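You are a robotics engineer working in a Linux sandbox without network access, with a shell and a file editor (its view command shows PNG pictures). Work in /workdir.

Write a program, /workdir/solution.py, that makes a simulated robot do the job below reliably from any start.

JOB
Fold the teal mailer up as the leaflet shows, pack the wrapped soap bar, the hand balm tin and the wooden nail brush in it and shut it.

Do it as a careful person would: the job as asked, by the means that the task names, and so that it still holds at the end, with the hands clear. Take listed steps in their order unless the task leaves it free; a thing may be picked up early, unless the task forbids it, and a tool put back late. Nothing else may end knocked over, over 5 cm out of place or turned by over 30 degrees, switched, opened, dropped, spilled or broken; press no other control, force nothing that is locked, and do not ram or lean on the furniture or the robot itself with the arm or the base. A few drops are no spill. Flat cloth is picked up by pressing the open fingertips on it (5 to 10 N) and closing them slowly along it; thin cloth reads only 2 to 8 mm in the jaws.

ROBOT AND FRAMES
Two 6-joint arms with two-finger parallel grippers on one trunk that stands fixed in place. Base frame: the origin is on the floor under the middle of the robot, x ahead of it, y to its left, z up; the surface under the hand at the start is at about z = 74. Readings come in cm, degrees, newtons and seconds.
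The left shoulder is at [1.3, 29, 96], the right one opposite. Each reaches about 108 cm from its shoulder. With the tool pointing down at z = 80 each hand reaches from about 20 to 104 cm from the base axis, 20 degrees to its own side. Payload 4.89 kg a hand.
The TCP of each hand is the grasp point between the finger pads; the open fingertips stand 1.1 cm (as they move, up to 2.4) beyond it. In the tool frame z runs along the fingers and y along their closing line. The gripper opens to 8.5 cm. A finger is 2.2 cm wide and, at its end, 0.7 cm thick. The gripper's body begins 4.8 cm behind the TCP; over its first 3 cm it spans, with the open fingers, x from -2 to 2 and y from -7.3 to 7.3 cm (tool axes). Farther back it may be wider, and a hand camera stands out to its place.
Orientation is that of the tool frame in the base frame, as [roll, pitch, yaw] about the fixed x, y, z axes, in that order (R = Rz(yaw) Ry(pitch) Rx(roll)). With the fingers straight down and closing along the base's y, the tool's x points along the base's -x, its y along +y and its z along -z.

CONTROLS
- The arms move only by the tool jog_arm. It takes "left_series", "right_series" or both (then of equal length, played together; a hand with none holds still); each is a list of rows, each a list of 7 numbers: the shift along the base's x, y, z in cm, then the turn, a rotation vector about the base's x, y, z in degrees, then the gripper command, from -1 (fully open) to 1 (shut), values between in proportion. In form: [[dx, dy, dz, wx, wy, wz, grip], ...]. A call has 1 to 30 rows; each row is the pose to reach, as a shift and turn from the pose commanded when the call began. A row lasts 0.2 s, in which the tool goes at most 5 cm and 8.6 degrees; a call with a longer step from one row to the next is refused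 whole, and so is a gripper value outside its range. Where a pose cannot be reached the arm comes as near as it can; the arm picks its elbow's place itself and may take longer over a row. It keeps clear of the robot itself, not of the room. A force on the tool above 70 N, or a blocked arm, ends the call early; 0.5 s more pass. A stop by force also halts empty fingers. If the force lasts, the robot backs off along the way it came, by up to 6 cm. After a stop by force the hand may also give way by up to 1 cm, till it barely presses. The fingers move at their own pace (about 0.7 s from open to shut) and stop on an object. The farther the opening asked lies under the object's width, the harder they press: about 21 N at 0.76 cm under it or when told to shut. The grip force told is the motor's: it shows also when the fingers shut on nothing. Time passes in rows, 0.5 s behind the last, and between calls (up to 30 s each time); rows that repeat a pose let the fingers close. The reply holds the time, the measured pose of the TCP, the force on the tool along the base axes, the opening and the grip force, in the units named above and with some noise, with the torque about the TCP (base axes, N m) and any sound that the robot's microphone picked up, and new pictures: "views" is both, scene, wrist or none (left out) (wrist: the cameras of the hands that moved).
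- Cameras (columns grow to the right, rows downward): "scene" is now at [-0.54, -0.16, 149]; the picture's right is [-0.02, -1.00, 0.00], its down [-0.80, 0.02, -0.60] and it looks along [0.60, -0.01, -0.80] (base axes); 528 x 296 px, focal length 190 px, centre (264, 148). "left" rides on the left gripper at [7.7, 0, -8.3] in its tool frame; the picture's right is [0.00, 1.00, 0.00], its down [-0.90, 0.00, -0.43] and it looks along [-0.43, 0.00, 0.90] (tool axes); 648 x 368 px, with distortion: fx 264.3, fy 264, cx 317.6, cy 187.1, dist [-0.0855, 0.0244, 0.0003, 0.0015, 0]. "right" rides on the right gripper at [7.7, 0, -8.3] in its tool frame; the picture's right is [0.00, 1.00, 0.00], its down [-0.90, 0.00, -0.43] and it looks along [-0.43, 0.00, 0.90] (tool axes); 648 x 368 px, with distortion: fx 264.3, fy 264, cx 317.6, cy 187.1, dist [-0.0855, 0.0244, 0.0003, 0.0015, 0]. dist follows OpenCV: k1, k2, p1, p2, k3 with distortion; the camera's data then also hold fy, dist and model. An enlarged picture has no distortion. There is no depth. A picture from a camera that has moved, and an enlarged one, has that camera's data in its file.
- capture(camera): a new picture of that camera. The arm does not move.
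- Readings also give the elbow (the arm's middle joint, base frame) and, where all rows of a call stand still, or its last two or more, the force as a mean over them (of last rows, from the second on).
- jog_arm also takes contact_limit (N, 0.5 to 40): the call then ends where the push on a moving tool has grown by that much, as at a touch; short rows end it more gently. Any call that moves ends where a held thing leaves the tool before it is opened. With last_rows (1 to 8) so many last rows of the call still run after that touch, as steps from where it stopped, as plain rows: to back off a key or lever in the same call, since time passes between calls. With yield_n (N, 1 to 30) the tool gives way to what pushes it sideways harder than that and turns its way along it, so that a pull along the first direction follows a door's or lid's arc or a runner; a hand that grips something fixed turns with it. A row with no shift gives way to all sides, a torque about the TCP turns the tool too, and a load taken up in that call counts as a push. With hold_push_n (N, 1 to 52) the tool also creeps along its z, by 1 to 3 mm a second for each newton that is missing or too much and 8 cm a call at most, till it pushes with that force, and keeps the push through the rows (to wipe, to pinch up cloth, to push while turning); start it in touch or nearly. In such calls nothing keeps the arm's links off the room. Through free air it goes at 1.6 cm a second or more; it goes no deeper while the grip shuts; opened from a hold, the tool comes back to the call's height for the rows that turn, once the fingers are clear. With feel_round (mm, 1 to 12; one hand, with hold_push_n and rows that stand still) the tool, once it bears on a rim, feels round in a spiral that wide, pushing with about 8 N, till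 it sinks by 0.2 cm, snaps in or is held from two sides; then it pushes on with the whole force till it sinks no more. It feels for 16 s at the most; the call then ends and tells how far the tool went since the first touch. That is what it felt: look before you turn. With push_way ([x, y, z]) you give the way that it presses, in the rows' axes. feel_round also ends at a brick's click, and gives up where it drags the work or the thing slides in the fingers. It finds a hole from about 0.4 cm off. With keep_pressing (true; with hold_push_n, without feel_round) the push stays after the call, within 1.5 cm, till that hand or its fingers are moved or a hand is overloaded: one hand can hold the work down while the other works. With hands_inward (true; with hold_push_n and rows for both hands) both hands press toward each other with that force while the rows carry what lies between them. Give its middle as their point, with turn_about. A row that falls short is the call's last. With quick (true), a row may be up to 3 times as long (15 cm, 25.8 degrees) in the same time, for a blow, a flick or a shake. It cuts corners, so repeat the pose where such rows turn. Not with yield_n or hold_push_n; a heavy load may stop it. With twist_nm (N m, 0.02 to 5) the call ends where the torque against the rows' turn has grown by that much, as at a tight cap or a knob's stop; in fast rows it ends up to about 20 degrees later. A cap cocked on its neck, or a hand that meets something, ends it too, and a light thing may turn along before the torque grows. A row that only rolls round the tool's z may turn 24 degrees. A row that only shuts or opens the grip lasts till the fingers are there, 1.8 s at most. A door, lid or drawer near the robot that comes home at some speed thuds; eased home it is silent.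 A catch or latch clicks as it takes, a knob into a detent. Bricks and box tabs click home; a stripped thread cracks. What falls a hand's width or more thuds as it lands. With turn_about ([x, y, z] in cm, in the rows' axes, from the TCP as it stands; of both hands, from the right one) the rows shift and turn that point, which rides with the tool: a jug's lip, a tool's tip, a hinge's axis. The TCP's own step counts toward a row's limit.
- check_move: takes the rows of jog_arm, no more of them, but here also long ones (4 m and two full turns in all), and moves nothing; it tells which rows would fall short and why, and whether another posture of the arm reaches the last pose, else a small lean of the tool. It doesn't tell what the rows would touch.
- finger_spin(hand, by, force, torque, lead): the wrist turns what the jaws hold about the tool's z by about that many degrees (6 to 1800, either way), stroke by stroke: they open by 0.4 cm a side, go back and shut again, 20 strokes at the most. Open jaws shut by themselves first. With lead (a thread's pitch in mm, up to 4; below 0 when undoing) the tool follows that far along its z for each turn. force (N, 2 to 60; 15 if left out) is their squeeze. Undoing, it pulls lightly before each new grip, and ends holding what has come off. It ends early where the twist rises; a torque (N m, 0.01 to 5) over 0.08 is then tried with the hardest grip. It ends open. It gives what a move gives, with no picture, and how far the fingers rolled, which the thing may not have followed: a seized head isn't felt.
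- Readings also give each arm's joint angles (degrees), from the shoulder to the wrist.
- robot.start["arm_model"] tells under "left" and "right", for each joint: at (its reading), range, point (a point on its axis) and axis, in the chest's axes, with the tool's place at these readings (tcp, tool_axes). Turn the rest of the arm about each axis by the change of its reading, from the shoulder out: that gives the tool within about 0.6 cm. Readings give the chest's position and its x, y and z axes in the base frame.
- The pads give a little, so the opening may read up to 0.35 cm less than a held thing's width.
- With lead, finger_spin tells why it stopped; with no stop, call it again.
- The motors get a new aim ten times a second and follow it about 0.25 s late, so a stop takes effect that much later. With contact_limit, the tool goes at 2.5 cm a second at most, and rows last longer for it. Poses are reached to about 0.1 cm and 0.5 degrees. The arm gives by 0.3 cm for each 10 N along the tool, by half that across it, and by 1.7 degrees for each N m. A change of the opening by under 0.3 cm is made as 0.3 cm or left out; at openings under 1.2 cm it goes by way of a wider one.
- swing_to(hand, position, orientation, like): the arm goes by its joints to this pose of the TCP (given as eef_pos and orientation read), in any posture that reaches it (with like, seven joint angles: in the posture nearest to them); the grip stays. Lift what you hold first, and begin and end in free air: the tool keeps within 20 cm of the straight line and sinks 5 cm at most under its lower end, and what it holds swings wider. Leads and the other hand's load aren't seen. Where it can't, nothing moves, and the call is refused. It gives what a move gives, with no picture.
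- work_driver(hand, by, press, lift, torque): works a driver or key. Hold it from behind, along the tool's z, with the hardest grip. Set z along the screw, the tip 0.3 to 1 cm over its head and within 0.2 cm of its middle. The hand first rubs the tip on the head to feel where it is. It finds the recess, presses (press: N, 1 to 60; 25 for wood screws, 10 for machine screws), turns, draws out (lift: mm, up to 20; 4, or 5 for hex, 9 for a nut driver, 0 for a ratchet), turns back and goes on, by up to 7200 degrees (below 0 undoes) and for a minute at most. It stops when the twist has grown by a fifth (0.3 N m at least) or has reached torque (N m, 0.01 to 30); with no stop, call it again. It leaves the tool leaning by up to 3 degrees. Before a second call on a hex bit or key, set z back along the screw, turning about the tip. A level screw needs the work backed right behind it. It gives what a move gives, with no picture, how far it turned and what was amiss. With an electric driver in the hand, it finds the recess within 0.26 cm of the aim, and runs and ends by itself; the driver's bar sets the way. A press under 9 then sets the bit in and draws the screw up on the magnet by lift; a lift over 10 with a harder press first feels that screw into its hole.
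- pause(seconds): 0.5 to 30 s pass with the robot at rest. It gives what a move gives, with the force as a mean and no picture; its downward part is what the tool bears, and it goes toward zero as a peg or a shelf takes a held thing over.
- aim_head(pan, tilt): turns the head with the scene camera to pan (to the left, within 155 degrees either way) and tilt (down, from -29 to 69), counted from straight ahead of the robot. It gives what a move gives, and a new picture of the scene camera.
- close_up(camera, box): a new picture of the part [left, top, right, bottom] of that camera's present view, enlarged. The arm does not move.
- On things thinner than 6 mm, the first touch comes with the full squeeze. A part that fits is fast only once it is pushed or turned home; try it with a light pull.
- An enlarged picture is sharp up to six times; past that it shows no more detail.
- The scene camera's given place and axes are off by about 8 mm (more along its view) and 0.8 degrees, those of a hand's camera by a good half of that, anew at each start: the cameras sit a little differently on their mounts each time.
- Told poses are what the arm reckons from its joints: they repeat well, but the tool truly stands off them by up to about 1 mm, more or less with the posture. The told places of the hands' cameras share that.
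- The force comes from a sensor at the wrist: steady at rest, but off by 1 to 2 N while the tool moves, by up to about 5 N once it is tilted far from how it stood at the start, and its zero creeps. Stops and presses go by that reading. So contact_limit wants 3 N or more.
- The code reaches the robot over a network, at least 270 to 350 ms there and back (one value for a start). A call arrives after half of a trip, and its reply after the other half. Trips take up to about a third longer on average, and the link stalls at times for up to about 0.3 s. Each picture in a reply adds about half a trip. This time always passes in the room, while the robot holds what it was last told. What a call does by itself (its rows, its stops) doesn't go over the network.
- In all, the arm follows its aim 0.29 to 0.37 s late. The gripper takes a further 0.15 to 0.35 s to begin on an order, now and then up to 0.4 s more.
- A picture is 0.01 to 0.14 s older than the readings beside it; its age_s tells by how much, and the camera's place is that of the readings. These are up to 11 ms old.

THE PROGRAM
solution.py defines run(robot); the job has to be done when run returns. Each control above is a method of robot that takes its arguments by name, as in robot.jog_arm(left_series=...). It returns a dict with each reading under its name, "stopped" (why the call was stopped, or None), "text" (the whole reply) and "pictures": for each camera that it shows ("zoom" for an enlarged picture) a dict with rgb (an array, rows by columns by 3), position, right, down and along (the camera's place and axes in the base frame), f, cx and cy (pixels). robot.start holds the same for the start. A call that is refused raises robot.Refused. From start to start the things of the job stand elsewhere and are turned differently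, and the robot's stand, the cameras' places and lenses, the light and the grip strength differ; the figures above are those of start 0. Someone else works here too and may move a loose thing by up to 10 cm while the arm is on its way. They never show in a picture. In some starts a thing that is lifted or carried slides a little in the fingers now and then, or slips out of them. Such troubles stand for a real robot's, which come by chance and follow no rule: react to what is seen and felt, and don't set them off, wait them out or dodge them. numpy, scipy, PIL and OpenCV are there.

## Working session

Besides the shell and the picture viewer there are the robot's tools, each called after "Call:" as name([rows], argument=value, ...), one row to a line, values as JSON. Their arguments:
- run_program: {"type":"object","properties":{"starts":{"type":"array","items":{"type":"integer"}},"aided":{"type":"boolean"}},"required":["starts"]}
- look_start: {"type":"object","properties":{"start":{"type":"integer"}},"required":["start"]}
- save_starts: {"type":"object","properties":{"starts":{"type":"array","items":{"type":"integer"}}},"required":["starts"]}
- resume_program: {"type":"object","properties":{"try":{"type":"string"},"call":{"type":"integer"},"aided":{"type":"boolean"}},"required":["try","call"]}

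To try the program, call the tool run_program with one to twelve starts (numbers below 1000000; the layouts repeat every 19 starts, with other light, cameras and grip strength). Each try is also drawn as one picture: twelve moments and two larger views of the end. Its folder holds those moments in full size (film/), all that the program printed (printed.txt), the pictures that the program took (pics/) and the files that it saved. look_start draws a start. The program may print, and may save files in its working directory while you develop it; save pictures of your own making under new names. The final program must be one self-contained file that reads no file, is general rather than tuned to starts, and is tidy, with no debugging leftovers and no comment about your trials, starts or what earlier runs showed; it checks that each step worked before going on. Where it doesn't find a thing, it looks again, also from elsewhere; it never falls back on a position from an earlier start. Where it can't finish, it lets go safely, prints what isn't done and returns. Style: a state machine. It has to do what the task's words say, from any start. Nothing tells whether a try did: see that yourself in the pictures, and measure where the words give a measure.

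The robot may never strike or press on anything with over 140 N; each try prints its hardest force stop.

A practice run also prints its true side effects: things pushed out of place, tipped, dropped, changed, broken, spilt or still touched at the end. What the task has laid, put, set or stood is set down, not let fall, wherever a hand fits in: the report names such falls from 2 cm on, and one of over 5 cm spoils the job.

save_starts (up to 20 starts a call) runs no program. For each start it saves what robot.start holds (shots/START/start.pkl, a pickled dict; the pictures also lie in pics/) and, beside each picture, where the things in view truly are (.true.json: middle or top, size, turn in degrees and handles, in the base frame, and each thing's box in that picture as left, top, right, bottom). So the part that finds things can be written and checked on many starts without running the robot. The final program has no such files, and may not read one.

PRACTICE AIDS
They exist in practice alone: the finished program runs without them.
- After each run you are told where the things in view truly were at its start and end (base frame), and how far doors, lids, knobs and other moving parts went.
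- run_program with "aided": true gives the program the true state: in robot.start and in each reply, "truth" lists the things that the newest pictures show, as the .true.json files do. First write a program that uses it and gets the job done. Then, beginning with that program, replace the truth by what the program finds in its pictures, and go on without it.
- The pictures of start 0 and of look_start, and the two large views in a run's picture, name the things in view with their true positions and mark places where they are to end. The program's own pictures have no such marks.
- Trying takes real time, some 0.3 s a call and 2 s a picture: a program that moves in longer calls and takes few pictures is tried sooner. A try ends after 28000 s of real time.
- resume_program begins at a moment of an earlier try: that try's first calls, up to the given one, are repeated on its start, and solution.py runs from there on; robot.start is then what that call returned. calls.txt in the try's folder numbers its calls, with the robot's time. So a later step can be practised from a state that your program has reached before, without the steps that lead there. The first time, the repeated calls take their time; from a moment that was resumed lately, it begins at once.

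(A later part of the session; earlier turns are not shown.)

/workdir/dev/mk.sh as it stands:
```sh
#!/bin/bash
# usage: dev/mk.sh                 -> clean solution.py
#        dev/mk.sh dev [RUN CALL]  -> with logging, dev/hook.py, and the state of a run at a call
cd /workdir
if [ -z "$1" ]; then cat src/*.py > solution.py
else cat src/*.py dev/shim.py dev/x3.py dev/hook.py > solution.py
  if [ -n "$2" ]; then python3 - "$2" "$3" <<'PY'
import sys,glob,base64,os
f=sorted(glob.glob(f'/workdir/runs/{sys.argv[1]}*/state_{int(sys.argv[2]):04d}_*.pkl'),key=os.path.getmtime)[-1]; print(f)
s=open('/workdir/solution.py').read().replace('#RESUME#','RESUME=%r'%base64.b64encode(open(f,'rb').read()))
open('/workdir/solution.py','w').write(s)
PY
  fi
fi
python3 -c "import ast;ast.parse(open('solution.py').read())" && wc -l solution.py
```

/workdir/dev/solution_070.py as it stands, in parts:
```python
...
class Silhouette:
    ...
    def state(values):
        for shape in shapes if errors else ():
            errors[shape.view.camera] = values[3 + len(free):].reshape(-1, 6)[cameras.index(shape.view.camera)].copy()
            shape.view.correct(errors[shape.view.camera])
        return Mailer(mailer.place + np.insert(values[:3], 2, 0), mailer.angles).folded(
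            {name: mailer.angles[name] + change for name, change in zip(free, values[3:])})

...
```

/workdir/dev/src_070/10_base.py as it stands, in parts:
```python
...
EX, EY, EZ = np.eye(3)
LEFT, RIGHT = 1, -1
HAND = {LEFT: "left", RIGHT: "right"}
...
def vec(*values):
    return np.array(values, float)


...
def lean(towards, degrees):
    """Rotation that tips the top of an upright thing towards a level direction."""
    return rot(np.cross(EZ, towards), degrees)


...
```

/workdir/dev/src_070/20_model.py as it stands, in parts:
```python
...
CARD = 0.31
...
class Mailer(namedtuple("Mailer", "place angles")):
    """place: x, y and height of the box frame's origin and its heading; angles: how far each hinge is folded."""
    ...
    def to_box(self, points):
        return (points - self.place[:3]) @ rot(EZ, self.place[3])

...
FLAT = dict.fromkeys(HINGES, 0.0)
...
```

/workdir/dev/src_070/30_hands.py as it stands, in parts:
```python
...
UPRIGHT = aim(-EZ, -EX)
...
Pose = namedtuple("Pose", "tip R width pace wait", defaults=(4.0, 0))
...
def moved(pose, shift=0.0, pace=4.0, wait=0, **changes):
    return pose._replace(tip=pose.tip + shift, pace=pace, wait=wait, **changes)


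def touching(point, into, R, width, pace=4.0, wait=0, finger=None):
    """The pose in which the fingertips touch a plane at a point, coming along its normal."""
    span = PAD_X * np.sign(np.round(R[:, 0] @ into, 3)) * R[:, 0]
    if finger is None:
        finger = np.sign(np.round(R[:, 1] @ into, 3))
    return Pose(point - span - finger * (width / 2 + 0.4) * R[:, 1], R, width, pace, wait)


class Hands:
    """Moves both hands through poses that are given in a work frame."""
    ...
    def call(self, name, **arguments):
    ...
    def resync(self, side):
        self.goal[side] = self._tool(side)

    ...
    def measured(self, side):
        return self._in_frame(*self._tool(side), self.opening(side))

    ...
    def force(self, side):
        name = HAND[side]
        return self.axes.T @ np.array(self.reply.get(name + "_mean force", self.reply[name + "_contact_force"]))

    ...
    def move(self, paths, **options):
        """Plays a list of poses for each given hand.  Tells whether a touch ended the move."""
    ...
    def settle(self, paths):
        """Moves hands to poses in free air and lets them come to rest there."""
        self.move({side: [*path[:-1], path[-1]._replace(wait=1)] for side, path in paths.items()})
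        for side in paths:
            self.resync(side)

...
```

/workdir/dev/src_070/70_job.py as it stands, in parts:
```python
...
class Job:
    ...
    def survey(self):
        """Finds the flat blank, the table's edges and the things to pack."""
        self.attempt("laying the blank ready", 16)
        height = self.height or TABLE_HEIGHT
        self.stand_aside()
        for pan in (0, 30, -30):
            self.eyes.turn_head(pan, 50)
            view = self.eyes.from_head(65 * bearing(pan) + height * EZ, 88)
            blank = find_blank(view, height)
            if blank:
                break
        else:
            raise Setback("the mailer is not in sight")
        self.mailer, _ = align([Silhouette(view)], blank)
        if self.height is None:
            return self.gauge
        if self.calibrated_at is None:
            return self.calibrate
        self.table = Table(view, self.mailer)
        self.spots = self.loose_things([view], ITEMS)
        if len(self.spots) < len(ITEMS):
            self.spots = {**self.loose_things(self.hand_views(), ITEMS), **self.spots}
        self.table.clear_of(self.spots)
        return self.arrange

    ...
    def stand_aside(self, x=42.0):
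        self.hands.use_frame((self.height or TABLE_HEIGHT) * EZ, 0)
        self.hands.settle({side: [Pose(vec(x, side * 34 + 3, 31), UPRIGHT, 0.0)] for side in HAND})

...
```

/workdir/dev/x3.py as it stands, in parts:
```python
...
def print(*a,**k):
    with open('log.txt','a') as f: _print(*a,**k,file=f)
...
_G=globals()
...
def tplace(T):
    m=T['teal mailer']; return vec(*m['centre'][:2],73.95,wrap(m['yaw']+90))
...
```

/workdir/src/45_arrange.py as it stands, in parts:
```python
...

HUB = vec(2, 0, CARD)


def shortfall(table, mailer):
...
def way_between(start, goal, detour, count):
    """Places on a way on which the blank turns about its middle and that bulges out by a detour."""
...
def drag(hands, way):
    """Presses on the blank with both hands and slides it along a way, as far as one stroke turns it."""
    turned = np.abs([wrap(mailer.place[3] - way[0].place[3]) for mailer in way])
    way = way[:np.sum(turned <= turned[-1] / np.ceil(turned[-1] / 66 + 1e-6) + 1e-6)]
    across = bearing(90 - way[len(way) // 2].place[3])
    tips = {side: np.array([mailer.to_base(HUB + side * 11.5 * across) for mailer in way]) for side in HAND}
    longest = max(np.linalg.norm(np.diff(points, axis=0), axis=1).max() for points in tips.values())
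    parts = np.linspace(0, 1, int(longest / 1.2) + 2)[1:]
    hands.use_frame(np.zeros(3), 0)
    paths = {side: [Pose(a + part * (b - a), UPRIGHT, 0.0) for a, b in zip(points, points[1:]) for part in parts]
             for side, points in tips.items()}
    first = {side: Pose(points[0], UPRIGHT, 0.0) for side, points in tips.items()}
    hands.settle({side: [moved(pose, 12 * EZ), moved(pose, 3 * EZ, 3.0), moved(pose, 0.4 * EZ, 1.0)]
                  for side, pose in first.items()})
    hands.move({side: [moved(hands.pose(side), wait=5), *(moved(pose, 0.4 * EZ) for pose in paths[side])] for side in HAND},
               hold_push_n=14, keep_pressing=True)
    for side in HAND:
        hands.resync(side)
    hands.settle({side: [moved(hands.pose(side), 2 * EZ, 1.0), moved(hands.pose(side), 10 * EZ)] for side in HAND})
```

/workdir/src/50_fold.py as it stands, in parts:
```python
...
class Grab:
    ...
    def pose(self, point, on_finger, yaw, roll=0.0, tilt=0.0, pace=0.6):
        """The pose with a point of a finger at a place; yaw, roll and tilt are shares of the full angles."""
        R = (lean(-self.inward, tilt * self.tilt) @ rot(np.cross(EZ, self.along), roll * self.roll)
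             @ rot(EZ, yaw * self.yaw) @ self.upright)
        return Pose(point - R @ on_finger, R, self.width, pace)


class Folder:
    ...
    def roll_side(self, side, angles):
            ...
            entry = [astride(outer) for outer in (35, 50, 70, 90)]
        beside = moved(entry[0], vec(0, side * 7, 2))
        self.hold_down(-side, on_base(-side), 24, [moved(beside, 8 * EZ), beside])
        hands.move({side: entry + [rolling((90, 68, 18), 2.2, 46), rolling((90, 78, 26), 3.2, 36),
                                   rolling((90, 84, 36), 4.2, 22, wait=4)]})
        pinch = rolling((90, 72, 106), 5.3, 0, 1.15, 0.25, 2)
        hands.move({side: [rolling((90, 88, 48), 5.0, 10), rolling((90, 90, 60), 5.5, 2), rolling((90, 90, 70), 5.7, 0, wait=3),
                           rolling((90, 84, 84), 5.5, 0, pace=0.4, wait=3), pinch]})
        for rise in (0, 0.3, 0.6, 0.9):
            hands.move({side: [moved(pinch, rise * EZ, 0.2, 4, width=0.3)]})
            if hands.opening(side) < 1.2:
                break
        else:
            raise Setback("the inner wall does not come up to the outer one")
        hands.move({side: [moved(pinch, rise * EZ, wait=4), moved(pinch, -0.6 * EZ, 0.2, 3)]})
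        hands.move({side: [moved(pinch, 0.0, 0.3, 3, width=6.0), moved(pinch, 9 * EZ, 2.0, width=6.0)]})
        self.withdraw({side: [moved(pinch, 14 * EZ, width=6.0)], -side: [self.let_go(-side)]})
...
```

```bash
cd /workdir; cut -c1-200 runs/074*/log.txt; cut -c1-200 runs/074*/moves.txt | head -8
```

```text
1.2 1.39 [ 0.13  4.15 -1.4 ]
1.5 0.92 [ 0.79 -1.42 -6.71]
      # 225 heard: click, click
    see 0.4s [53.38  2.79 73.92 -3.6 ] d=[-0.12 -0.01 -0.03  0.4 ] front=89 back=88 fearL=90 bearL=90 wingL=-3 outerL=90 topL=90(93) innerL=90(86) fearR=90 bearR=90 outerR=89 topR=90(80!) innerR=90(99
[232 t=646] folding: right tabs
    see 0.4s [53.38  2.78 73.92 -3.54] d=[-0.12 -0.02 -0.03  0.46] front=89 back=88 fearL=90 bearL=90 wingL=-3 outerL=90 topL=90(93) innerL=90(86) fearR=90 bearR=90 outerR=89 topR=90(94) innerR=90(86)
[241 t=666] 
223 jog_arm t=625  | L (53.2 5.2 76.8) F(-5 1 24) w0.00 | R*(51.7 -7.5 79.0) F(0 4 -1) w1.39  front=88 back=89 fearL=90 outerL=90 topL=93 innerL=86 fearR=90 bearR=90 outerR=90 topR=72 innerR=102
224 jog_arm t=628  | L (53.2 5.2 76.8) F(-5 2 24) w0.00 | R*(51.7 -7.7 79.1) F(1 -1 -7) w0.92  innerR=108
225 jog_arm t=634  | L (53.2 5.2 76.8) F(-4 1 23) w0.00 | R*(51.7 -7.5 77.3) F(-0 0 1) w1.16  front=89 topR=80 innerR=99
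226 jog_arm t=636  | L (53.2 5.2 76.8) F(-4 2 23) w0.00 | R*(51.9 -7.5 86.3) F(-0 1 -0) w5.95  bearL=90
227 jog_arm t=638  | L*(53.1 5.2 78.4) F(0 0 0) w0.00 | R (51.8 -7.5 86.3) F(-0 1 -0) w5.95  
228 jog_arm t=642  | L*(49.1 30.2 96.3) F(-0 -1 0) w0.00 | R*(45.6 -23.6 96.3) F(-0 1 0) w0.00  wingL=-2
229 jog_arm t=646  | L*(54.6 22.0 109.3) F(-0 0 -0) w0.00 | R*(52.1 -16.4 109.3) F(-1 1 -1) w0.00  lid=-1
233 jog_arm t=651  | L*(49.1 30.1 96.3) F(-0 -1 0) w0.00 | R*(45.6 -23.8 96.3) F(-0 1 0) w0.00  
```

```bash
cd /workdir; ls runs | tail -5; diff -r src dev/src_070 && echo "src == src_070"; wc -l solution.py
```

```text
070_start111
071_start100
072_start100
073_start11
074_start17
src == src_070
1967 solution.py
```

```bash
cd /workdir; python3 - <<'E'
def sub(f,a,b):
    s=open('src/'+f).read(); assert s.count(a)==1,(f,a); open('src/'+f,'w').write(s.replace(a,b))
sub('50_fold.py','for rise in (0, 0.3, 0.6, 0.9):','for rise in np.linspace(0, 1.5, 6):')
sub('45_arrange.py','int(longest / 1.2) + 2','int(longest / 0.6) + 2')
sub('70_job.py','"laying the blank ready", 16','"laying the blank ready", 24')
E
cat > dev/hook.py <<'E'
def until(job,D,state): return state.__name__=='fold'
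E
dev/mk.sh dev
```

```text
1954 solution.py
```

Call:
run_program(starts=[5,7,11], aided=true)

```text
start 5: the program ran to its end; ended at 187 s after 77 calls; force stops 1, the hardest at 70 N; side effects: none; picture: runs/075_start5/film.png
truly, at the start (base frame, cm): teal mailer middle [66.6, -5.9, 74.1], turned 159.0 degrees; wrapped soap bar middle [52.0, 28.8, 75.0], turned -2.0 degrees; teal mailer inside top [66.5, -6.2, 74.3], turned 159.0 degrees; hand balm tin middle [52.1, -40.1, 74.9], turned -14.0 degrees; wooden nail brush middle [42.4, -31.2, 75.0], turned -100.0 degrees; teal mailer tuck flap middle [56.2, -32.9, 74.1], turned to -0.0 degrees (shut 90.0, open 0.0); teal mailer right front ear middle [57.6, 8.1, 74.1], turned to -0.0 degrees (shut 90.0, open 0.0); leaflet middle [88.9, -45.8, 87.3], turned -100.0 degrees; teal mailer left lid wing middle [70.9, -28.7, 74.1], turned to 0.0 degrees (shut 90.0, open 0.0); teal mailer right wall top middle [50.1, 0.5, 74.1], turned to 0.0 degrees (shut 90.0, open 0.0); teal mailer right inner wall middle [46.8, 1.8, 74.1], turned to 0.0 degrees (shut 90.0, open 0.0); teal mailer right outer wall middle [53.5, -0.8, 74.1], turned to 0.0 degrees (shut 90.0, open 0.0); teal mailer lid middle [59.6, -24.2, 74.1], turned to 0.0 degrees (shut 90.0, open 0.0); teal mailer front wall middle [70.2, 3.4, 74.1], turned to 0.0 degrees (shut 90.0, open 0.0); teal mailer right back ear middle [50.5, -10.1, 74.1], turned to 0.0 degrees (shut 90.0, open 0.0); teal mailer right lid wing middle [48.2, -20.0, 74.1], turned to 0.0 degrees (shut 90.0, open 0.0)
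truly, at the end (base frame, cm): teal mailer middle [53.0, 2.9, 74.1], turned -94.0 degrees; wrapped soap bar middle [51.0, 37.7, 75.0], turned -1.0 degrees; teal mailer inside top [53.4, 2.9, 74.3], turned -94.0 degrees; hand balm tin middle [52.1, -40.1, 74.9], turned -14.0 degrees; wooden nail brush middle [42.4, -31.2, 75.0], turned -100.0 degrees; teal mailer left wall top middle [54.2, 20.6, 74.2], turned to 0.0 degrees (shut 90.0, open 0.0); teal mailer left inner wall middle [54.4, 24.1, 74.2], turned to -0.0 degrees (shut 90.0, open 0.0); teal mailer right wall top middle [51.8, -14.7, 74.2], turned to 0.1 degrees (shut 90.0, open 0.0); teal mailer right inner wall middle [51.6, -18.3, 74.2], turned to -0.0 degrees (shut 90.0, open 0.0); teal mailer left outer wall middle [54.0, 17.0, 74.1], turned to -0.0 degrees (shut 90.0, open 0.0); teal mailer right outer wall middle [52.0, -11.2, 74.1], turned to -0.0 degrees (shut 90.0, open 0.0); teal mailer right back ear middle [61.8, -11.2, 74.2], turned to 0.0 degrees (shut 90.0, open 0.0); teal mailer left back ear middle [63.7, 15.7, 74.2], turned to 0.0 degrees (shut 90.0, open 0.0); teal mailer left front ear middle [44.2, 17.0, 74.2], turned to 0.1 degrees (shut 90.0, open 0.0); teal mailer right front ear middle [42.3, -9.9, 74.2], turned to 0.0 degrees (shut 90.0, open 0.0); teal mailer right lid wing middle [71.9, -10.5, 74.2], turned to 0.1 degrees (shut 90.0, open 0.0)
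truly, parts that move: teal mailer tuck flap turns from 90 (shut) to 0 (open) degrees: -0 at the start, -0 to -0 on the way, -0 at the end; teal mailer right front ear turns from 90 (shut) to 0 (open) degrees: -0 at the start, -0 to -0 on the way, 0 at the end; teal mailer left lid wing turns from 90 (shut) to 0 (open) degrees: 0 at the start, 0 to 0.1 on the way, 0.1 at the end; teal mailer right wall top turns from 90 (shut) to 0 (open) degrees: 0 at the start, 0 to 0.1 on the way, 0.1 at the end; teal mailer right inner wall turns from 90 (shut) to 0 (open) degrees: 0 at the start, 0 to 0 on the way, -0 at the end; teal mailer right outer wall turns from 90 (shut) to 0 (open) degrees: 0 at the start, 0 to 0.1 on the way, -0 at the end; teal mailer lid turns from 90 (shut) to 0 (open) degrees: 0 at the start, 0 to 0 on the way, 0 at the end; teal mailer front wall turns from 90 (shut) to 0 (open) degrees: 0 at the start, 0 to 0 on the way, 0 at the end

start 7: the program ran to its end; ended at 186 s after 77 calls; force stops 0; side effects: none; picture: runs/075_start7/film.png
truly, at the start (base frame, cm): teal mailer middle [65.2, 9.8, 74.1], turned 35.0 degrees; wrapped soap bar middle [58.4, 45.3, 75.0], turned -171.0 degrees; teal mailer inside top [65.0, 10.2, 74.3], turned 35.0 degrees; hand balm tin middle [62.4, -18.7, 74.9], turned -136.0 degrees; wooden nail brush middle [78.4, -14.5, 75.0], turned -106.0 degrees; teal mailer tuck flap middle [48.5, 33.6, 74.1], turned to -0.0 degrees (shut 90.0, open 0.0); teal mailer lid middle [53.9, 25.9, 74.1], turned to -0.0 degrees (shut 90.0, open 0.0); teal mailer left front ear middle [59.8, -5.9, 74.1], turned to -0.0 degrees (shut 90.0, open 0.0); teal mailer right lid wing middle [63.8, 33.0,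 74.1], turned to 0.0 degrees (shut 90.0, open 0.0); teal mailer left lid wing middle [43.9, 19.1, 74.1], turned to 0.0 degrees (shut 90.0, open 0.0); teal mailer left inner wall middle [47.8, -2.3, 74.1], turned to 0.0 degrees (shut 90.0, open 0.0); teal mailer left wall top middle [50.7, -0.3, 74.1], turned to 0.0 degrees (shut 90.0, open 0.0); teal mailer back wall middle [59.5, 18.0, 74.1], turned to -0.0 degrees (shut 90.0, open 0.0); teal mailer left outer wall middle [53.7, 1.8, 74.1], turned to 0.0 degrees (shut 90.0, open 0.0); teal mailer right back ear middle [70.6, 25.6, 74.1], turned to 0.0 degrees (shut 90.0, open 0.0); teal mailer left back ear middle [48.5, 10.1, 74.1], turned to 0.0 degrees (shut 90.0, open 0.0)
truly, at the end (base frame, cm): teal mailer middle [62.4, 12.8, 74.2], turned -88.0 degrees; wrapped soap bar middle [58.4, 45.3, 75.0], turned -171.0 degrees; teal mailer inside top [62.8, 12.8, 74.3], turned -88.0 degrees; hand balm tin middle [62.4, -18.7, 74.9], turned -136.0 degrees; wooden nail brush middle [81.0, -18.2, 75.0], turned -104.0 degrees; teal mailer left wall top middle [61.7, 30.5, 74.2], turned to 0.0 degrees (shut 90.0, open 0.0); teal mailer left inner wall middle [61.5, 34.0, 74.2], turned to 0.0 degrees (shut 90.0, open 0.0); teal mailer right wall top middle [63.1, -4.8, 74.2], turned to 0.0 degrees (shut 90.0, open 0.0); teal mailer right inner wall middle [63.3, -8.4, 74.2], turned to 0.0 degrees (shut 90.0, open 0.0); teal mailer left outer wall middle [61.8, 26.9, 74.2], turned to 0.0 degrees (shut 90.0, open 0.0); teal mailer right outer wall middle [63.0, -1.3, 74.2], turned to 0.0 degrees (shut 90.0, open 0.0); teal mailer left front ear middle [52.1, 25.9, 74.2], turned to 0.0 degrees (shut 90.0, open 0.0); teal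 mailer right front ear middle [53.2, -1.0, 74.2], turned to 0.1 degrees (shut 90.0, open 0.0); teal mailer left back ear middle [71.6, 26.7, 74.2], turned to 0.1 degrees (shut 90.0, open 0.0); teal mailer right back ear middle [72.7, -0.2, 74.2], turned to 0.1 degrees (shut 90.0, open 0.0); teal mailer left lid wing middle [81.7, 25.8, 74.2], turned to 0.1 degrees (shut 90.0, open 0.0)
truly, parts that move: teal mailer tuck flap turns from 90 (shut) to 0 (open) degrees: -0 at the start, -0 to -0 on the way, 0 at the end; teal mailer lid turns from 90 (shut) to 0 (open) degrees: -0 at the start, -0 to -0 on the way, -0 at the end; teal mailer left front ear turns from 90 (shut) to 0 (open) degrees: -0 at the start, -0 to -0 on the way, 0 at the end; teal mailer right lid wing turns from 90 (shut) to 0 (open) degrees: 0 at the start, 0 to 0.1 on the way, 0.1 at the end; teal mailer left lid wing turns from 90 (shut) to 0 (open) degrees: 0 at the start, 0 to 0.1 on the way, 0.1 at the end; teal mailer left inner wall turns from 90 (shut) to 0 (open) degrees: 0 at the start, 0 to 0 on the way, 0 at the end; teal mailer left wall top turns from 90 (shut) to 0 (open) degrees: 0 at the start, 0 to 0 on the way, 0 at the end; teal mailer back wall turns from 90 (shut) to 0 (open) degrees: -0 at the start, -0 to -0 on the way, -0 at the end

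start 11: the program ran to its end; ended at 141 s after 54 calls; force stops 0; side effects: none; picture: runs/075_start11/film.png
truly, at the start (base frame, cm): teal mailer middle [77.6, 29.4, 74.1], turned -166.0 degrees; wrapped soap bar middle [66.5, 52.9, 75.0], turned -58.0 degrees; teal mailer inside top [77.7, 29.0, 74.3], turned -166.0 degrees; hand balm tin middle [61.7, -15.9, 74.9], turned -72.0 degrees; wooden nail brush middle [80.3, -13.4, 75.0], turned 53.0 degrees; teal mailer right front ear middle [62.2, 35.6, 74.1], turned to -0.0 degrees (shut 90.0, open 0.0); teal mailer right lid wing middle [70.7, 7.3, 74.1], turned to 0.0 degrees (shut 90.0, open 0.0); teal mailer front wall middle [75.2, 39.0, 74.1], turned to 0.0 degrees (shut 90.0, open 0.0); teal mailer right outer wall middle [64.0, 26.0, 74.1], turned to 0.0 degrees (shut 90.0, open 0.0); teal mailer right wall top middle [60.5, 25.1, 74.1], turned to 0.0 degrees (shut 90.0, open 0.0); teal mailer right inner wall middle [57.1, 24.2, 74.1], turned to 0.0 degrees (shut 90.0, open 0.0); teal mailer right back ear middle [66.9, 16.6, 74.1], turned to 0.0 degrees (shut 90.0, open 0.0); teal mailer tuck flap middle [84.7, 1.3, 74.1], turned to -0.0 degrees (shut 90.0, open 0.0); teal mailer lid middle [82.4, 10.4, 74.1], turned to 0.0 degrees (shut 90.0, open 0.0); teal mailer left front ear middle [88.3, 42.2, 74.1], turned to -0.0 degrees (shut 90.0, open 0.0); teal mailer back wall middle [80.1, 19.8, 74.1], turned to -0.0 degrees (shut 90.0, open 0.0)
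truly, at the end (base frame, cm): teal mailer middle [67.9, 16.3, 74.2], turned -92.0 degrees; wrapped soap bar middle [66.5, 52.9, 75.0], turned -58.0 degrees; teal mailer inside top [68.3, 16.3, 74.3], turned -92.0 degrees; hand balm tin middle [61.7, -15.9, 74.9], turned -72.0 degrees; wooden nail brush middle [80.3, -13.4, 75.0], turned 53.0 degrees; teal mailer right wall top middle [67.1, -1.3, 74.2], turned to 0.0 degrees (shut 90.0, open 0.0); teal mailer right inner wall middle [66.9, -4.9, 74.2], turned to 0.0 degrees (shut 90.0, open 0.0); teal mailer left wall top middle [68.6, 34.0, 74.2], turned to 0.0 degrees (shut 90.0, open 0.0); teal mailer left inner wall middle [68.8, 37.5, 74.2], turned to -0.0 degrees (shut 90.0, open 0.0); teal mailer right outer wall middle [67.3, 2.3, 74.1], turned to -0.0 degrees (shut 90.0, open 0.0); teal mailer left outer wall middle [68.5, 30.4, 74.1], turned to -0.0 degrees (shut 90.0, open 0.0); teal mailer right back ear middle [77.0, 2.5, 74.2], turned to 0.0 degrees (shut 90.0, open 0.0); teal mailer right front ear middle [57.5, 3.3, 74.2], turned to 0.0 degrees (shut 90.0, open 0.0); teal mailer left front ear middle [58.7, 30.2, 74.2], turned to 0.0 degrees (shut 90.0, open 0.0); teal mailer left back ear middle [78.2, 29.4, 74.2], turned to 0.0 degrees (shut 90.0, open 0.0); teal mailer right lid wing middle [87.1, 3.4, 74.2], turned to 0.1 degrees (shut 90.0, open 0.0)
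truly, parts that move: teal mailer right front ear turns from 90 (shut) to 0 (open) degrees: -0 at the start, -0 to -0 on the way, 0 at the end; teal mailer right lid wing turns from 90 (shut) to 0 (open) degrees: 0 at the start, 0 to 0.1 on the way, 0.1 at the end; teal mailer front wall turns from 90 (shut) to 0 (open) degrees: 0 at the start, 0 to 0 on the way, 0 at the end; teal mailer right outer wall turns from 90 (shut) to 0 (open) degrees: 0 at the start, 0 to 0 on the way, -0 at the end; teal mailer right wall top turns from 90 (shut) to 0 (open) degrees: 0 at the start, 0 to 0 on the way, 0 at the end; teal mailer right inner wall turns from 90 (shut) to 0 (open) degrees: 0 at the start, 0 to 0 on the way, 0 at the end; teal mailer right back ear turns from 90 (shut) to 0 (open) degrees: 0 at the start, 0 to 0.1 on the way, 0 at the end; teal mailer tuck flap turns from 90 (shut) to 0 (open) degrees: -0 at the start, -0 to -0 on the way, -0 at the end
```

```bash
cd /workdir; for d in runs/075* runs/067_start24 runs/067_start26 runs/067_start30; do echo -n "$d: "; sed '/folding/q' $d/log.txt | grep -A1 "survey$" | grep -o "^ *\[[-0-9. ]*\]" | tr -d '[]' | awk '{printf "%.0f ", $4}'; echo " strokes $(grep -c sliding $d/log.txt)"; done
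```

```text
runs/075_start11: -76 -76 -54 -18 -6 -2  strokes 4
runs/075_start5: -111 -111 -111 -79 -59 -20 -20 -8 -3  strokes 6
runs/075_start7: 125 125 125 93 71 52 19 7 3  strokes 6
runs/067_start24: -112 -111 -111 -80 -60 -20 -8 -3  strokes 5
runs/067_start26: 125 125 125 91 70 51 20 7 3  strokes 6
runs/067_start30: -76 -76 -56 -17 -5 -1  strokes 4
```

```bash
cd /workdir; grep -n -B3 -A5 "setback" runs/075_start5/log.txt | cut -c1-230; n=$(grep -o "setback at [0-9]*: a move ended early: stopped in row [0-9]* ([a-z]* hand): the force" runs/075_start5/log.txt | grep -o "[0-9]*" | head -1); awk -v n=$n '$1>=n-9 && $1<=n+2' runs/075_start5/moves.txt | cut -c1-200; ls runs/075_start5/state*
```

```text
25-[49 t=126] arrange
26-sliding the blank
27-      # 51 STOP stopped in row 3 (right hand): the force on the tool passed 
28:setback at 51: a move ended early: stopped in row 3 (right hand): the force on the tool passed its limit at 70 N (the readings are from after the stop); the commanded pose is now the measured one
29-[51 t=133] recover
30-[51 t=133] survey
31-    [ 54.38   4.16  73.99 -20.2 ] d=[-0.12 -0.14  0.04  0.8 ]  (np.float64(35.5), np.float64(59.5)) soap[-0.62 -0.7 ] balm[0.15 0.23] nail[-0.01  0.15]
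32-[54 t=138] arrange
33-sliding the blank
43 jog_arm t=110  | L*(66.0 11.4 77.1) F(0 0 0) w0.00 | R*(54.4 -8.4 77.2) F(0 -0 0) w0.00  
44 jog_arm t=117 hold_push_n keep_pressing | L*(53.5 13.7 76.7) F(7 1 13) w0.00 | R*(58.0 -8.8 76.7) F(-6 -2 14) w0.00  
45 jog_arm t=119 hold_push_n keep_pressing | L*(49.3 12.7 76.7) F(6 2 11) w0.00 | R*(59.9 -7.7 76.7) F(-6 -3 13) w0.00  
46 jog_arm t=121  | L*(49.0 12.7 86.0) F(-0 0 -1) w0.00 | R*(60.0 -7.7 86.1) F(0 -1 -1) w0.00  
47 jog_arm t=125  | L*(42.0 37.0 107.4) F(0 0 -1) w0.00 | R*(41.9 -31.0 107.4) F(0 0 -0) w0.00  
48 aim_head t=126 pan tilt | L (42.0 37.0 107.4) F(0 -0 -1) w0.00 | R (41.9 -31.0 107.4) F(0 0 -0) w0.00  
50 jog_arm t=131  | L*(58.4 14.8 77.1) F(-0 0 1) w0.00 | R*(54.2 -7.8 77.1) F(0 -0 0) w0.00  
51 jog_arm t=133 hold_push_n keep_pressing | L*(58.4 14.8 76.7) F(-1 0 1) w0.00 | R*(54.2 -7.8 76.7) F(0 -0 1) w0.00 t hand): the force on the to 
52 jog_arm t=136  | L*(42.0 37.0 107.4) F(0 0 -1) w0.00 | R*(42.0 -31.0 107.4) F(0 -0 -0) w0.00  
53 aim_head t=138 pan tilt | L (42.0 37.0 107.4) F(-0 -0 -1) w0.00 | R (42.0 -31.0 107.4) F(1 -0 -0) w0.00  
runs/075_start5/state_0000_survey.pkl
runs/075_start5/state_0003_gauge.pkl
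runs/075_start5/state_0006_calibrate.pkl
runs/075_start5/state_0013_survey.pkl
runs/075_start5/state_0016_arrange.pkl
runs/075_start5/state_0025_survey.pkl
runs/075_start5/state_0028_arrange.pkl
runs/075_start5/state_0032_survey.pkl
runs/075_start5/state_0035_arrange.pkl
runs/075_start5/state_0039_survey.pkl
runs/075_start5/state_0042_arrange.pkl
runs/075_start5/state_0046_survey.pkl
runs/075_start5/state_0049_arrange.pkl
runs/075_start5/state_0051_recover.pkl
runs/075_start5/state_0051_survey.pkl
runs/075_start5/state_0054_arrange.pkl
runs/075_start5/state_0057_survey.pkl
runs/075_start5/state_0060_arrange.pkl
runs/075_start5/state_0063_survey.pkl
runs/075_start5/state_0066_arrange.pkl
runs/075_start5/state_0066_calibrate.pkl
runs/075_start5/state_0073_inspect.pkl
runs/075_start5/state_0077_fold.pkl
```

```bash
cd /workdir; cat > dev/hook.py <<'E'
def until(job,D,state): return True
def hook(job,D,state):
    H=job.hands
    class Got(Exception): pass
    mv=H.move
    def grab(paths,**o):
        if 'hold_push_n' in o: raise Got
        return mv(paths,**o)
    H.move=grab
    try: state()
    except Got: pass
    H.move=mv
    P={s:H.pose(s) for s in HAND}
    def show(tag): print(tag,*[f"{H.measured(s).tip} F{H.force(s)}" for s in HAND], H.reply['right_torque'], 'box',job.mailer.to_box(H.measured(RIGHT).tip))
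    def press(tag,shift):
        H.settle({s:[moved(P[s],shift*(s==RIGHT)+1.5*EZ,1.0),moved(P[s],shift*(s==RIGHT),1.0)] for s in HAND})
        try: H.move({s:[moved(H.pose(s),wait=5)] for s in HAND},hold_push_n=14,keep_pressing=True); show(tag)
        except Setback as e: show(tag+' STOP '+str(e)[20:50])
        for s in HAND: H.resync(s)
        H.settle({s:[moved(H.pose(s),1.5*EZ,1.0)] for s in HAND})
    try: H.move({s:[moved(H.pose(s),wait=5)] for s in HAND},hold_push_n=14,keep_pressing=True); show('same')
    except Setback as e: show('same STOP '+str(e)[20:50])
    for s in HAND: H.resync(s)
    H.settle({s:[moved(H.pose(s),1.5*EZ,1.0)] for s in HAND})
    for z in np.arange(0.2,1.1,0.1):
        try: H.move({RIGHT:[moved(P[RIGHT],-z*EZ,0.5,2)]}); show(f'z-{z:.1f}')
        except Setback as e: show('STOP')
    for k,sh in enumerate([(0,0),(0,0),(.3,0),(-.3,0),(0,.3),(0,-.3),(0,.6),(0,1),(0,-2.5)]): press(str(sh),vec(*sh,0))
    return None
E
dev/mk.sh dev 075_start5 49
```

```text
/workdir/runs/075_start5/state_0049_arrange.pkl
1982 solution.py
```

Call:
resume_program(try="075_start5", call=49, aided=true)

```text
start 5: the program ran to its end; ended at 202 s after 39 calls; force stops 0; side effects: none; picture: runs/076_start5/film.png
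truly, at the start (base frame, cm): teal mailer middle [66.6, -5.9, 74.1], turned 159.0 degrees; wrapped soap bar middle [52.0, 28.8, 75.0], turned -2.0 degrees; teal mailer inside top [66.5, -6.2, 74.3], turned 159.0 degrees; hand balm tin middle [52.1, -40.1, 74.9], turned -14.0 degrees; wooden nail brush middle [42.4, -31.2, 75.0], turned -100.0 degrees; teal mailer tuck flap middle [56.2, -32.9, 74.1], turned to -0.0 degrees (shut 90.0, open 0.0); teal mailer right front ear middle [57.6, 8.1, 74.1], turned to -0.0 degrees (shut 90.0, open 0.0); leaflet middle [88.9, -45.8, 87.3], turned -100.0 degrees; teal mailer left lid wing middle [70.9, -28.7, 74.1], turned to 0.0 degrees (shut 90.0, open 0.0); teal mailer right wall top middle [50.1, 0.5, 74.1], turned to 0.0 degrees (shut 90.0, open 0.0); teal mailer right inner wall middle [46.8, 1.8, 74.1], turned to 0.0 degrees (shut 90.0, open 0.0); teal mailer right outer wall middle [53.5, -0.8, 74.1], turned to 0.0 degrees (shut 90.0, open 0.0); teal mailer lid middle [59.6, -24.2, 74.1], turned to 0.0 degrees (shut 90.0, open 0.0); teal mailer front wall middle [70.2, 3.4, 74.1], turned to 0.0 degrees (shut 90.0, open 0.0); teal mailer right back ear middle [50.5, -10.1, 74.1], turned to 0.0 degrees (shut 90.0, open 0.0); teal mailer right lid wing middle [48.2, -20.0, 74.1], turned to 0.0 degrees (shut 90.0, open 0.0)
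truly, at the end (base frame, cm): teal mailer middle [54.5, 4.3, 74.2], turned -111.0 degrees; wrapped soap bar middle [51.0, 37.7, 75.0], turned -1.0 degrees; teal mailer inside top [54.9, 4.1, 74.3], turned -111.0 degrees; hand balm tin middle [52.1, -40.1, 74.9], turned -14.0 degrees; wooden nail brush middle [42.4, -31.2, 75.0], turned -100.0 degrees; teal mailer left outer wall middle [59.4, 17.5, 74.2], turned to 0.0 degrees (shut 90.0, open 0.0); teal mailer right back ear middle [58.9, -11.8, 74.2], turned to 0.0 degrees (shut 90.0, open 0.0); teal mailer right outer wall middle [49.5, -8.9, 74.2], turned to -0.0 degrees (shut 90.0, open 0.0); teal mailer right wall top middle [48.3, -12.3, 74.2], turned to 0.1 degrees (shut 90.0, open 0.0); teal mailer left wall top middle [60.7, 20.8, 74.2], turned to 0.0 degrees (shut 90.0, open 0.0); teal mailer right inner wall middle [47.0, -15.6, 74.2], turned to 0.0 degrees (shut 90.0, open 0.0); teal mailer left inner wall middle [61.9, 24.1, 74.2], turned to -0.0 degrees (shut 90.0, open 0.0); teal mailer left back ear middle [68.4, 13.5, 74.2], turned to 0.0 degrees (shut 90.0, open 0.0); teal mailer left front ear middle [50.1, 20.3, 74.2], turned to 0.1 degrees (shut 90.0, open 0.0); teal mailer back wall middle [63.8, 0.8, 74.2], turned to -0.0 degrees (shut 90.0, open 0.0); teal mailer right front ear middle [40.6, -4.9, 74.2], turned to 0.0 degrees (shut 90.0, open 0.0)
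truly, parts that move: teal mailer tuck flap turns from 90 (shut) to 0 (open) degrees: -0 at the start, -0 to -0 on the way, -0 at the end; teal mailer right front ear turns from 90 (shut) to 0 (open) degrees: -0 at the start, -0 to -0 on the way, 0 at the end; teal mailer left lid wing turns from 90 (shut) to 0 (open) degrees: 0 at the start, 0 to 0.1 on the way, 0.1 at the end; teal mailer right wall top turns from 90 (shut) to 0 (open) degrees: 0 at the start, 0 to 0.1 on the way, 0.1 at the end; teal mailer right inner wall turns from 90 (shut) to 0 (open) degrees: 0 at the start, 0 to 0 on the way, 0 at the end; teal mailer right outer wall turns from 90 (shut) to 0 (open) degrees: 0 at the start, 0 to 0.1 on the way, -0 at the end; teal mailer lid turns from 90 (shut) to 0 (open) degrees: 0 at the start, 0 to 0 on the way, 0 at the end; teal mailer front wall turns from 90 (shut) to 0 (open) degrees: 0 at the start, 0 to 0 on the way, 0 at the end
```

```bash
cd /workdir; cut -c1-200 runs/076*/log.txt
```

```text
sliding the blank
same [58.43 14.8  74.24] F[-2.84  1.03 11.59] [54.17 -7.82 74.23] F[-1.52 -1.78 11.32] [0.0, 0.11, 0.0] box [  3.95 -11.31   0.24]
z-0.2 [58.42 14.78 75.19] F[-0.11  0.   -0.56] [54.22 -7.82 74.51] F[ 0.06 -0.7  -0.02] [0.15, 0.03, 0.01] box [  3.99 -11.3    0.52]
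z-0.3 [58.42 14.78 75.19] F[-0.12 -0.01 -0.55] [54.19 -7.8  74.4 ] F[-0.06 -1.06  0.07] [0.15, -0.02, 0.01] box [  3.96 -11.29   0.41]
z-0.4 [58.41 14.77 75.19] F[-0.13  0.03 -0.61] [54.21 -7.82 74.3 ] F[ 0.41 -1.02  0.2 ] [0.15, 0.07, 0.01] box [  3.98 -11.3    0.31]
z-0.5 [58.41 14.77 75.19] F[-0.14 -0.02 -0.6 ] [54.21 -7.82 74.26] F[ 0.24 -0.8   1.62] [0.11, 0.09, 0.02] box [  3.98 -11.3    0.27]
z-0.6 [58.41 14.77 75.19] F[-0.13 -0.01 -0.61] [54.21 -7.82 74.25] F[-0.38 -1.22  4.65] [0.08, 0.08, 0.01] box [  3.98 -11.3    0.26]
z-0.7 [58.41 14.77 75.2 ] F[-0.12 -0.04 -0.62] [54.21 -7.82 74.25] F[-0.51 -1.28  5.26] [0.11, 0.1, 0.02] box [  3.98 -11.3    0.26]
z-0.8 [58.4  14.77 75.2 ] F[-0.12 -0.01 -0.63] [54.21 -7.82 74.25] F[-1.17 -1.64  7.72] [0.06, 0.12, 0.02] box [  3.98 -11.3    0.26]
z-0.9 [58.4  14.77 75.2 ] F[-0.11 -0.04 -0.64] [54.22 -7.81 74.24] F[-1.77 -1.92 10.22] [0.1, 0.05, 0.0] box [  3.99 -11.29   0.25]
z-1.0 [58.4  14.78 75.2 ] F[-0.11 -0.07 -0.67] [54.22 -7.81 74.24] F[-2.4  -2.24 12.64] [0.05, 0.1, 0.0] box [  3.99 -11.29   0.25]
(0, 0) [58.42 14.83 74.25] F[-2.91  1.34 11.42] [54.32 -7.79 74.25] F[ 0.24 -0.16 11.16] [0.07, 0.04, -0.01] box [  4.08 -11.24   0.26]
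(0, 0) [58.47 14.81 74.26] F[-2.8   1.58 11.52] [54.31 -7.85 74.25] F[-1.89 -2.04 11.78] [0.08, 0.11, 0.02] box [  4.09 -11.29   0.26]
(0.3, 0) [58.4  14.71 74.26] F[-2.59  1.38 11.38] [54.52 -7.83 74.22] F[-2.34 -2.19 11.96] [0.07, 0.12, 0.01] box [  4.28 -11.2    0.23]
(-0.3, 0) [58.46 14.82 74.26] F[-2.11  1.33 11.29] [53.92 -7.89 74.23] F[-1.98 -2.39 11.58] [0.11, 0.1, -0.01] box [  3.74 -11.47   0.24]
(0, 0.3) [58.42 14.8  74.25] F[-2.71  1.3  11.47] [54.28 -7.55 74.23] F[-2.43 -2.05 11.9 ] [0.02, 0.1, -0.01] box [  3.96 -11.02   0.24]
(0, -0.3) [58.35 14.8  74.26] F[-2.76  1.31 11.68] [54.2  -8.12 74.2 ] F[-1.83 -1.87 11.91] [0.05, 0.11, -0.02] box [  4.08 -11.58   0.21]
(0, 0.6) [58.44 14.8  74.24] F[-2.8  1.6 11.7] [54.28 -7.26 74.23] F[-1.94 -1.77 11.46] [0.02, 0.16, 0.02] box [  3.86 -10.75   0.24]
(0, 1) [58.38 14.81 74.25] F[-2.85  1.3  11.33] [54.3  -6.85 74.22] F[-2.01 -2.2  11.76] [0.05, 0.17, 0.01] box [  3.74 -10.36   0.23]
(0, -2.5) [58.44 14.75 74.23] F[-0.6   1.24 11.03] [ 54.25 -10.37  74.22] F[-2.21 -2.01 11.57] [0.04, 0.16, 0.01] box [  4.91 -13.68   0.23]
```

```bash
cd /workdir; cat > dev/hook.py <<'E'
def until(job,D,state): return state.__name__!='arrange'
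_call=Hands.call
def _call2(s,name,**kw):
    r=_call(s,name,**kw)
    if 'hold_push_n' in kw: print(np.c_[np.array(kw['left_series'])[:8],np.array(kw['right_series'])[:8]]); print(r['stopped'])
    return r
Hands.call=_call2
E
dev/mk.sh dev 075_start5 49
```

```text
/workdir/runs/075_start5/state_0049_arrange.pkl
1960 solution.py
```

Call:
resume_program(try="075_start5", call=49, aided=true)

```text
start 5: the program ran to its end; ended at 140 s after 3 calls; force stops 0; side effects: none; picture: runs/077_start5/film.png
truly, at the start (base frame, cm): teal mailer middle [66.6, -5.9, 74.1], turned 159.0 degrees; wrapped soap bar middle [52.0, 28.8, 75.0], turned -2.0 degrees; teal mailer inside top [66.5, -6.2, 74.3], turned 159.0 degrees; hand balm tin middle [52.1, -40.1, 74.9], turned -14.0 degrees; wooden nail brush middle [42.4, -31.2, 75.0], turned -100.0 degrees; teal mailer tuck flap middle [56.2, -32.9, 74.1], turned to -0.0 degrees (shut 90.0, open 0.0); teal mailer right front ear middle [57.6, 8.1, 74.1], turned to -0.0 degrees (shut 90.0, open 0.0); leaflet middle [88.9, -45.8, 87.3], turned -100.0 degrees; teal mailer left lid wing middle [70.9, -28.7, 74.1], turned to 0.0 degrees (shut 90.0, open 0.0); teal mailer right wall top middle [50.1, 0.5, 74.1], turned to 0.0 degrees (shut 90.0, open 0.0); teal mailer right inner wall middle [46.8, 1.8, 74.1], turned to 0.0 degrees (shut 90.0, open 0.0); teal mailer right outer wall middle [53.5, -0.8, 74.1], turned to 0.0 degrees (shut 90.0, open 0.0); teal mailer lid middle [59.6, -24.2, 74.1], turned to 0.0 degrees (shut 90.0, open 0.0); teal mailer front wall middle [70.2, 3.4, 74.1], turned to 0.0 degrees (shut 90.0, open 0.0); teal mailer right back ear middle [50.5, -10.1, 74.1], turned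 to 0.0 degrees (shut 90.0, open 0.0); teal mailer right lid wing middle [48.2, -20.0, 74.1], turned to 0.0 degrees (shut 90.0, open 0.0)
truly, at the end (base frame, cm): teal mailer middle [53.4, 3.3, 74.2], turned -99.0 degrees; wrapped soap bar middle [51.0, 37.7, 75.0], turned -1.0 degrees; teal mailer inside top [53.8, 3.3, 74.3], turned -99.0 degrees; hand balm tin middle [52.1, -40.1, 74.9], turned -14.0 degrees; wooden nail brush middle [42.4, -31.2, 75.0], turned -100.0 degrees; teal mailer left outer wall middle [55.5, 17.3, 74.2], turned to 0.0 degrees (shut 90.0, open 0.0); teal mailer right outer wall middle [51.3, -10.6, 74.2], turned to -0.0 degrees (shut 90.0, open 0.0); teal mailer right back ear middle [61.1, -11.4, 74.2], turned to 0.0 degrees (shut 90.0, open 0.0); teal mailer right wall top middle [50.8, -14.1, 74.2], turned to 0.0 degrees (shut 90.0, open 0.0); teal mailer left wall top middle [56.1, 20.8, 74.2], turned to 0.0 degrees (shut 90.0, open 0.0); teal mailer left front ear middle [45.8, 18.1, 74.2], turned to 0.1 degrees (shut 90.0, open 0.0); teal mailer right inner wall middle [50.3, -17.6, 74.2], turned to -0.0 degrees (shut 90.0, open 0.0); teal mailer left inner wall middle [56.6, 24.3, 74.2], turned to 0.0 degrees (shut 90.0, open 0.0); teal mailer left back ear middle [65.1, 15.2, 74.2], turned to 0.0 degrees (shut 90.0, open 0.0); teal mailer back wall middle [63.2, 1.9, 74.2], turned to -0.0 degrees (shut 90.0, open 0.0); teal mailer front wall middle [43.7, 4.8, 74.2], turned to 0.0 degrees (shut 90.0, open 0.0)
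truly, parts that move: teal mailer tuck flap turns from 90 (shut) to 0 (open) degrees: -0 at the start, -0 to -0 on the way, -0 at the end; teal mailer right front ear turns from 90 (shut) to 0 (open) degrees: -0 at the start, -0 to -0 on the way, 0 at the end; teal mailer left lid wing turns from 90 (shut) to 0 (open) degrees: 0 at the start, 0 to 0 on the way, 0 at the end; teal mailer right wall top turns from 90 (shut) to 0 (open) degrees: 0 at the start, 0 to 0 on the way, 0 at the end; teal mailer right inner wall turns from 90 (shut) to 0 (open) degrees: 0 at the start, 0 to 0 on the way, -0 at the end; teal mailer right outer wall turns from 90 (shut) to 0 (open) degrees: 0 at the start, 0 to 0.1 on the way, -0 at the end; teal mailer lid turns from 90 (shut) to 0 (open) degrees: 0 at the start, 0 to 0 on the way, 0 at the end; teal mailer front wall turns from 90 (shut) to 0 (open) degrees: 0 at the start, 0 to 0 on the way, 0 at the end
```

```bash
cd /workdir; cut -c1-200 runs/077*/log.txt; cut -c1-160 runs/077*/moves.txt
```

```text
[49 t=127] arrange
sliding the blank
[[ 0.    0.    0.    0.    0.    0.    1.    0.    0.    0.    0.    0.    0.    1.  ]
 [ 0.    0.    0.    0.    0.    0.    1.    0.    0.    0.    0.    0.    0.    1.  ]
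 [ 0.    0.    0.    0.    0.    0.    1.    0.    0.    0.    0.    0.    0.    1.  ]
 [ 0.    0.    0.    0.    0.    0.    1.    0.    0.    0.    0.    0.    0.    1.  ]
 [ 0.    0.    0.    0.    0.    0.    1.    0.    0.    0.    0.    0.    0.    1.  ]
 [ 0.    0.    0.    0.    0.    0.    1.    0.    0.    0.    0.    0.    0.    1.  ]
 [-0.32 -0.01 -0.05 -0.1  -0.   -0.1   1.   -0.01 -0.07  0.    0.   -0.    0.1   1.  ]
 [-0.61 -0.03 -0.05 -0.1  -0.   -0.1   1.    0.09 -0.14  0.    0.   -0.    0.1   1.  ]]
None
[52 t=140] survey
50 jog_arm t=131  | L*(58.4 14.8 77.2) F(-1 0 0) w0.00 | R*(54.2 -7.8 77.1) F(0 -0 0) w0.00  
51 jog_arm t=138 hold_push_n keep_pressing | L*(52.8 13.9 76.7) F(5 1 13) w0.00 | R*(56.2 -8.8 76.6) F(-7 1 12) w0.00  
52 jog_arm t=140  | L*(52.5 13.9 86.1) F(-0 0 -1) w0.00 | R*(56.4 -8.8 86.1) F(1 -0 -0) w0.00  
```

```bash
cd /workdir; python3 - <<'E'
def sub(f,a,b):
    s=open('src/'+f).read(); assert s.count(a)==1,(f,a); open('src/'+f,'w').write(s.replace(a,b))
sub('45_arrange.py','HUB = vec(2, 0, CARD)\n','HUB = vec(2, 0, CARD)\nSLIDING = lean(-EX, 10) @ UPRIGHT\n')
sub('45_arrange.py','''[Pose(a + part * (b - a), UPRIGHT, 0.0) for a, b in zip(points, points[1:]) for part in parts]''','''[touching(a + part * (b - a), -EZ, SLIDING, 0.0) for a, b in zip(points, points[1:]) for part in parts]''')
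sub('45_arrange.py','Pose(points[0], UPRIGHT, 0.0)','touching(points[0], -EZ, SLIDING, 0.0)')
sub('45_arrange.py','int(longest / 0.6) + 2','int(longest / 0.9) + 2')
E
cat > dev/hook.py <<'E'
def until(job,D,state): return True
def hook(job,D,state):
    H=job.hands; rng=np.random.default_rng(int(abs(H.reply['left_eef_pos'][0])*100+abs(H.reply['right_eef_pos'][1])*1000)); LEANED=SLIDING
    job.stand_aside()
    for k in range(84):
        H.call('capture',camera='scene'); m=Mailer(tplace(D.T),FLAT)
        mode=(k//2)%2; _G['SLIDING']=LEANED if mode else UPRIGHT
        h=m.place[3]; goal=Mailer(vec(57+rng.uniform(-2,2),6+rng.uniform(-3,3),73.95,h+np.clip(rng.uniform(-8,8)+(-55 if h>-20 else 15)-h,-55,55)),FLAT)
        out=''
        try: drag(H,way_between(m,goal,np.zeros(3),16))
        except Setback as e:
            out=str(e)[20:75]+' '+' '.join(re.findall(r'stops so far.*',H.reply['text']))+str([m.to_box(H.measured(s).tip) for s in HAND])
            H.settle({s:[moved(H.pose(s),8*EZ,2.0)] for s in HAND})
        print('S',mode,round(h,1),round(goal.place[3],1),out)
    return None
E
dev/mk.sh dev
```

```text
1969 solution.py
```

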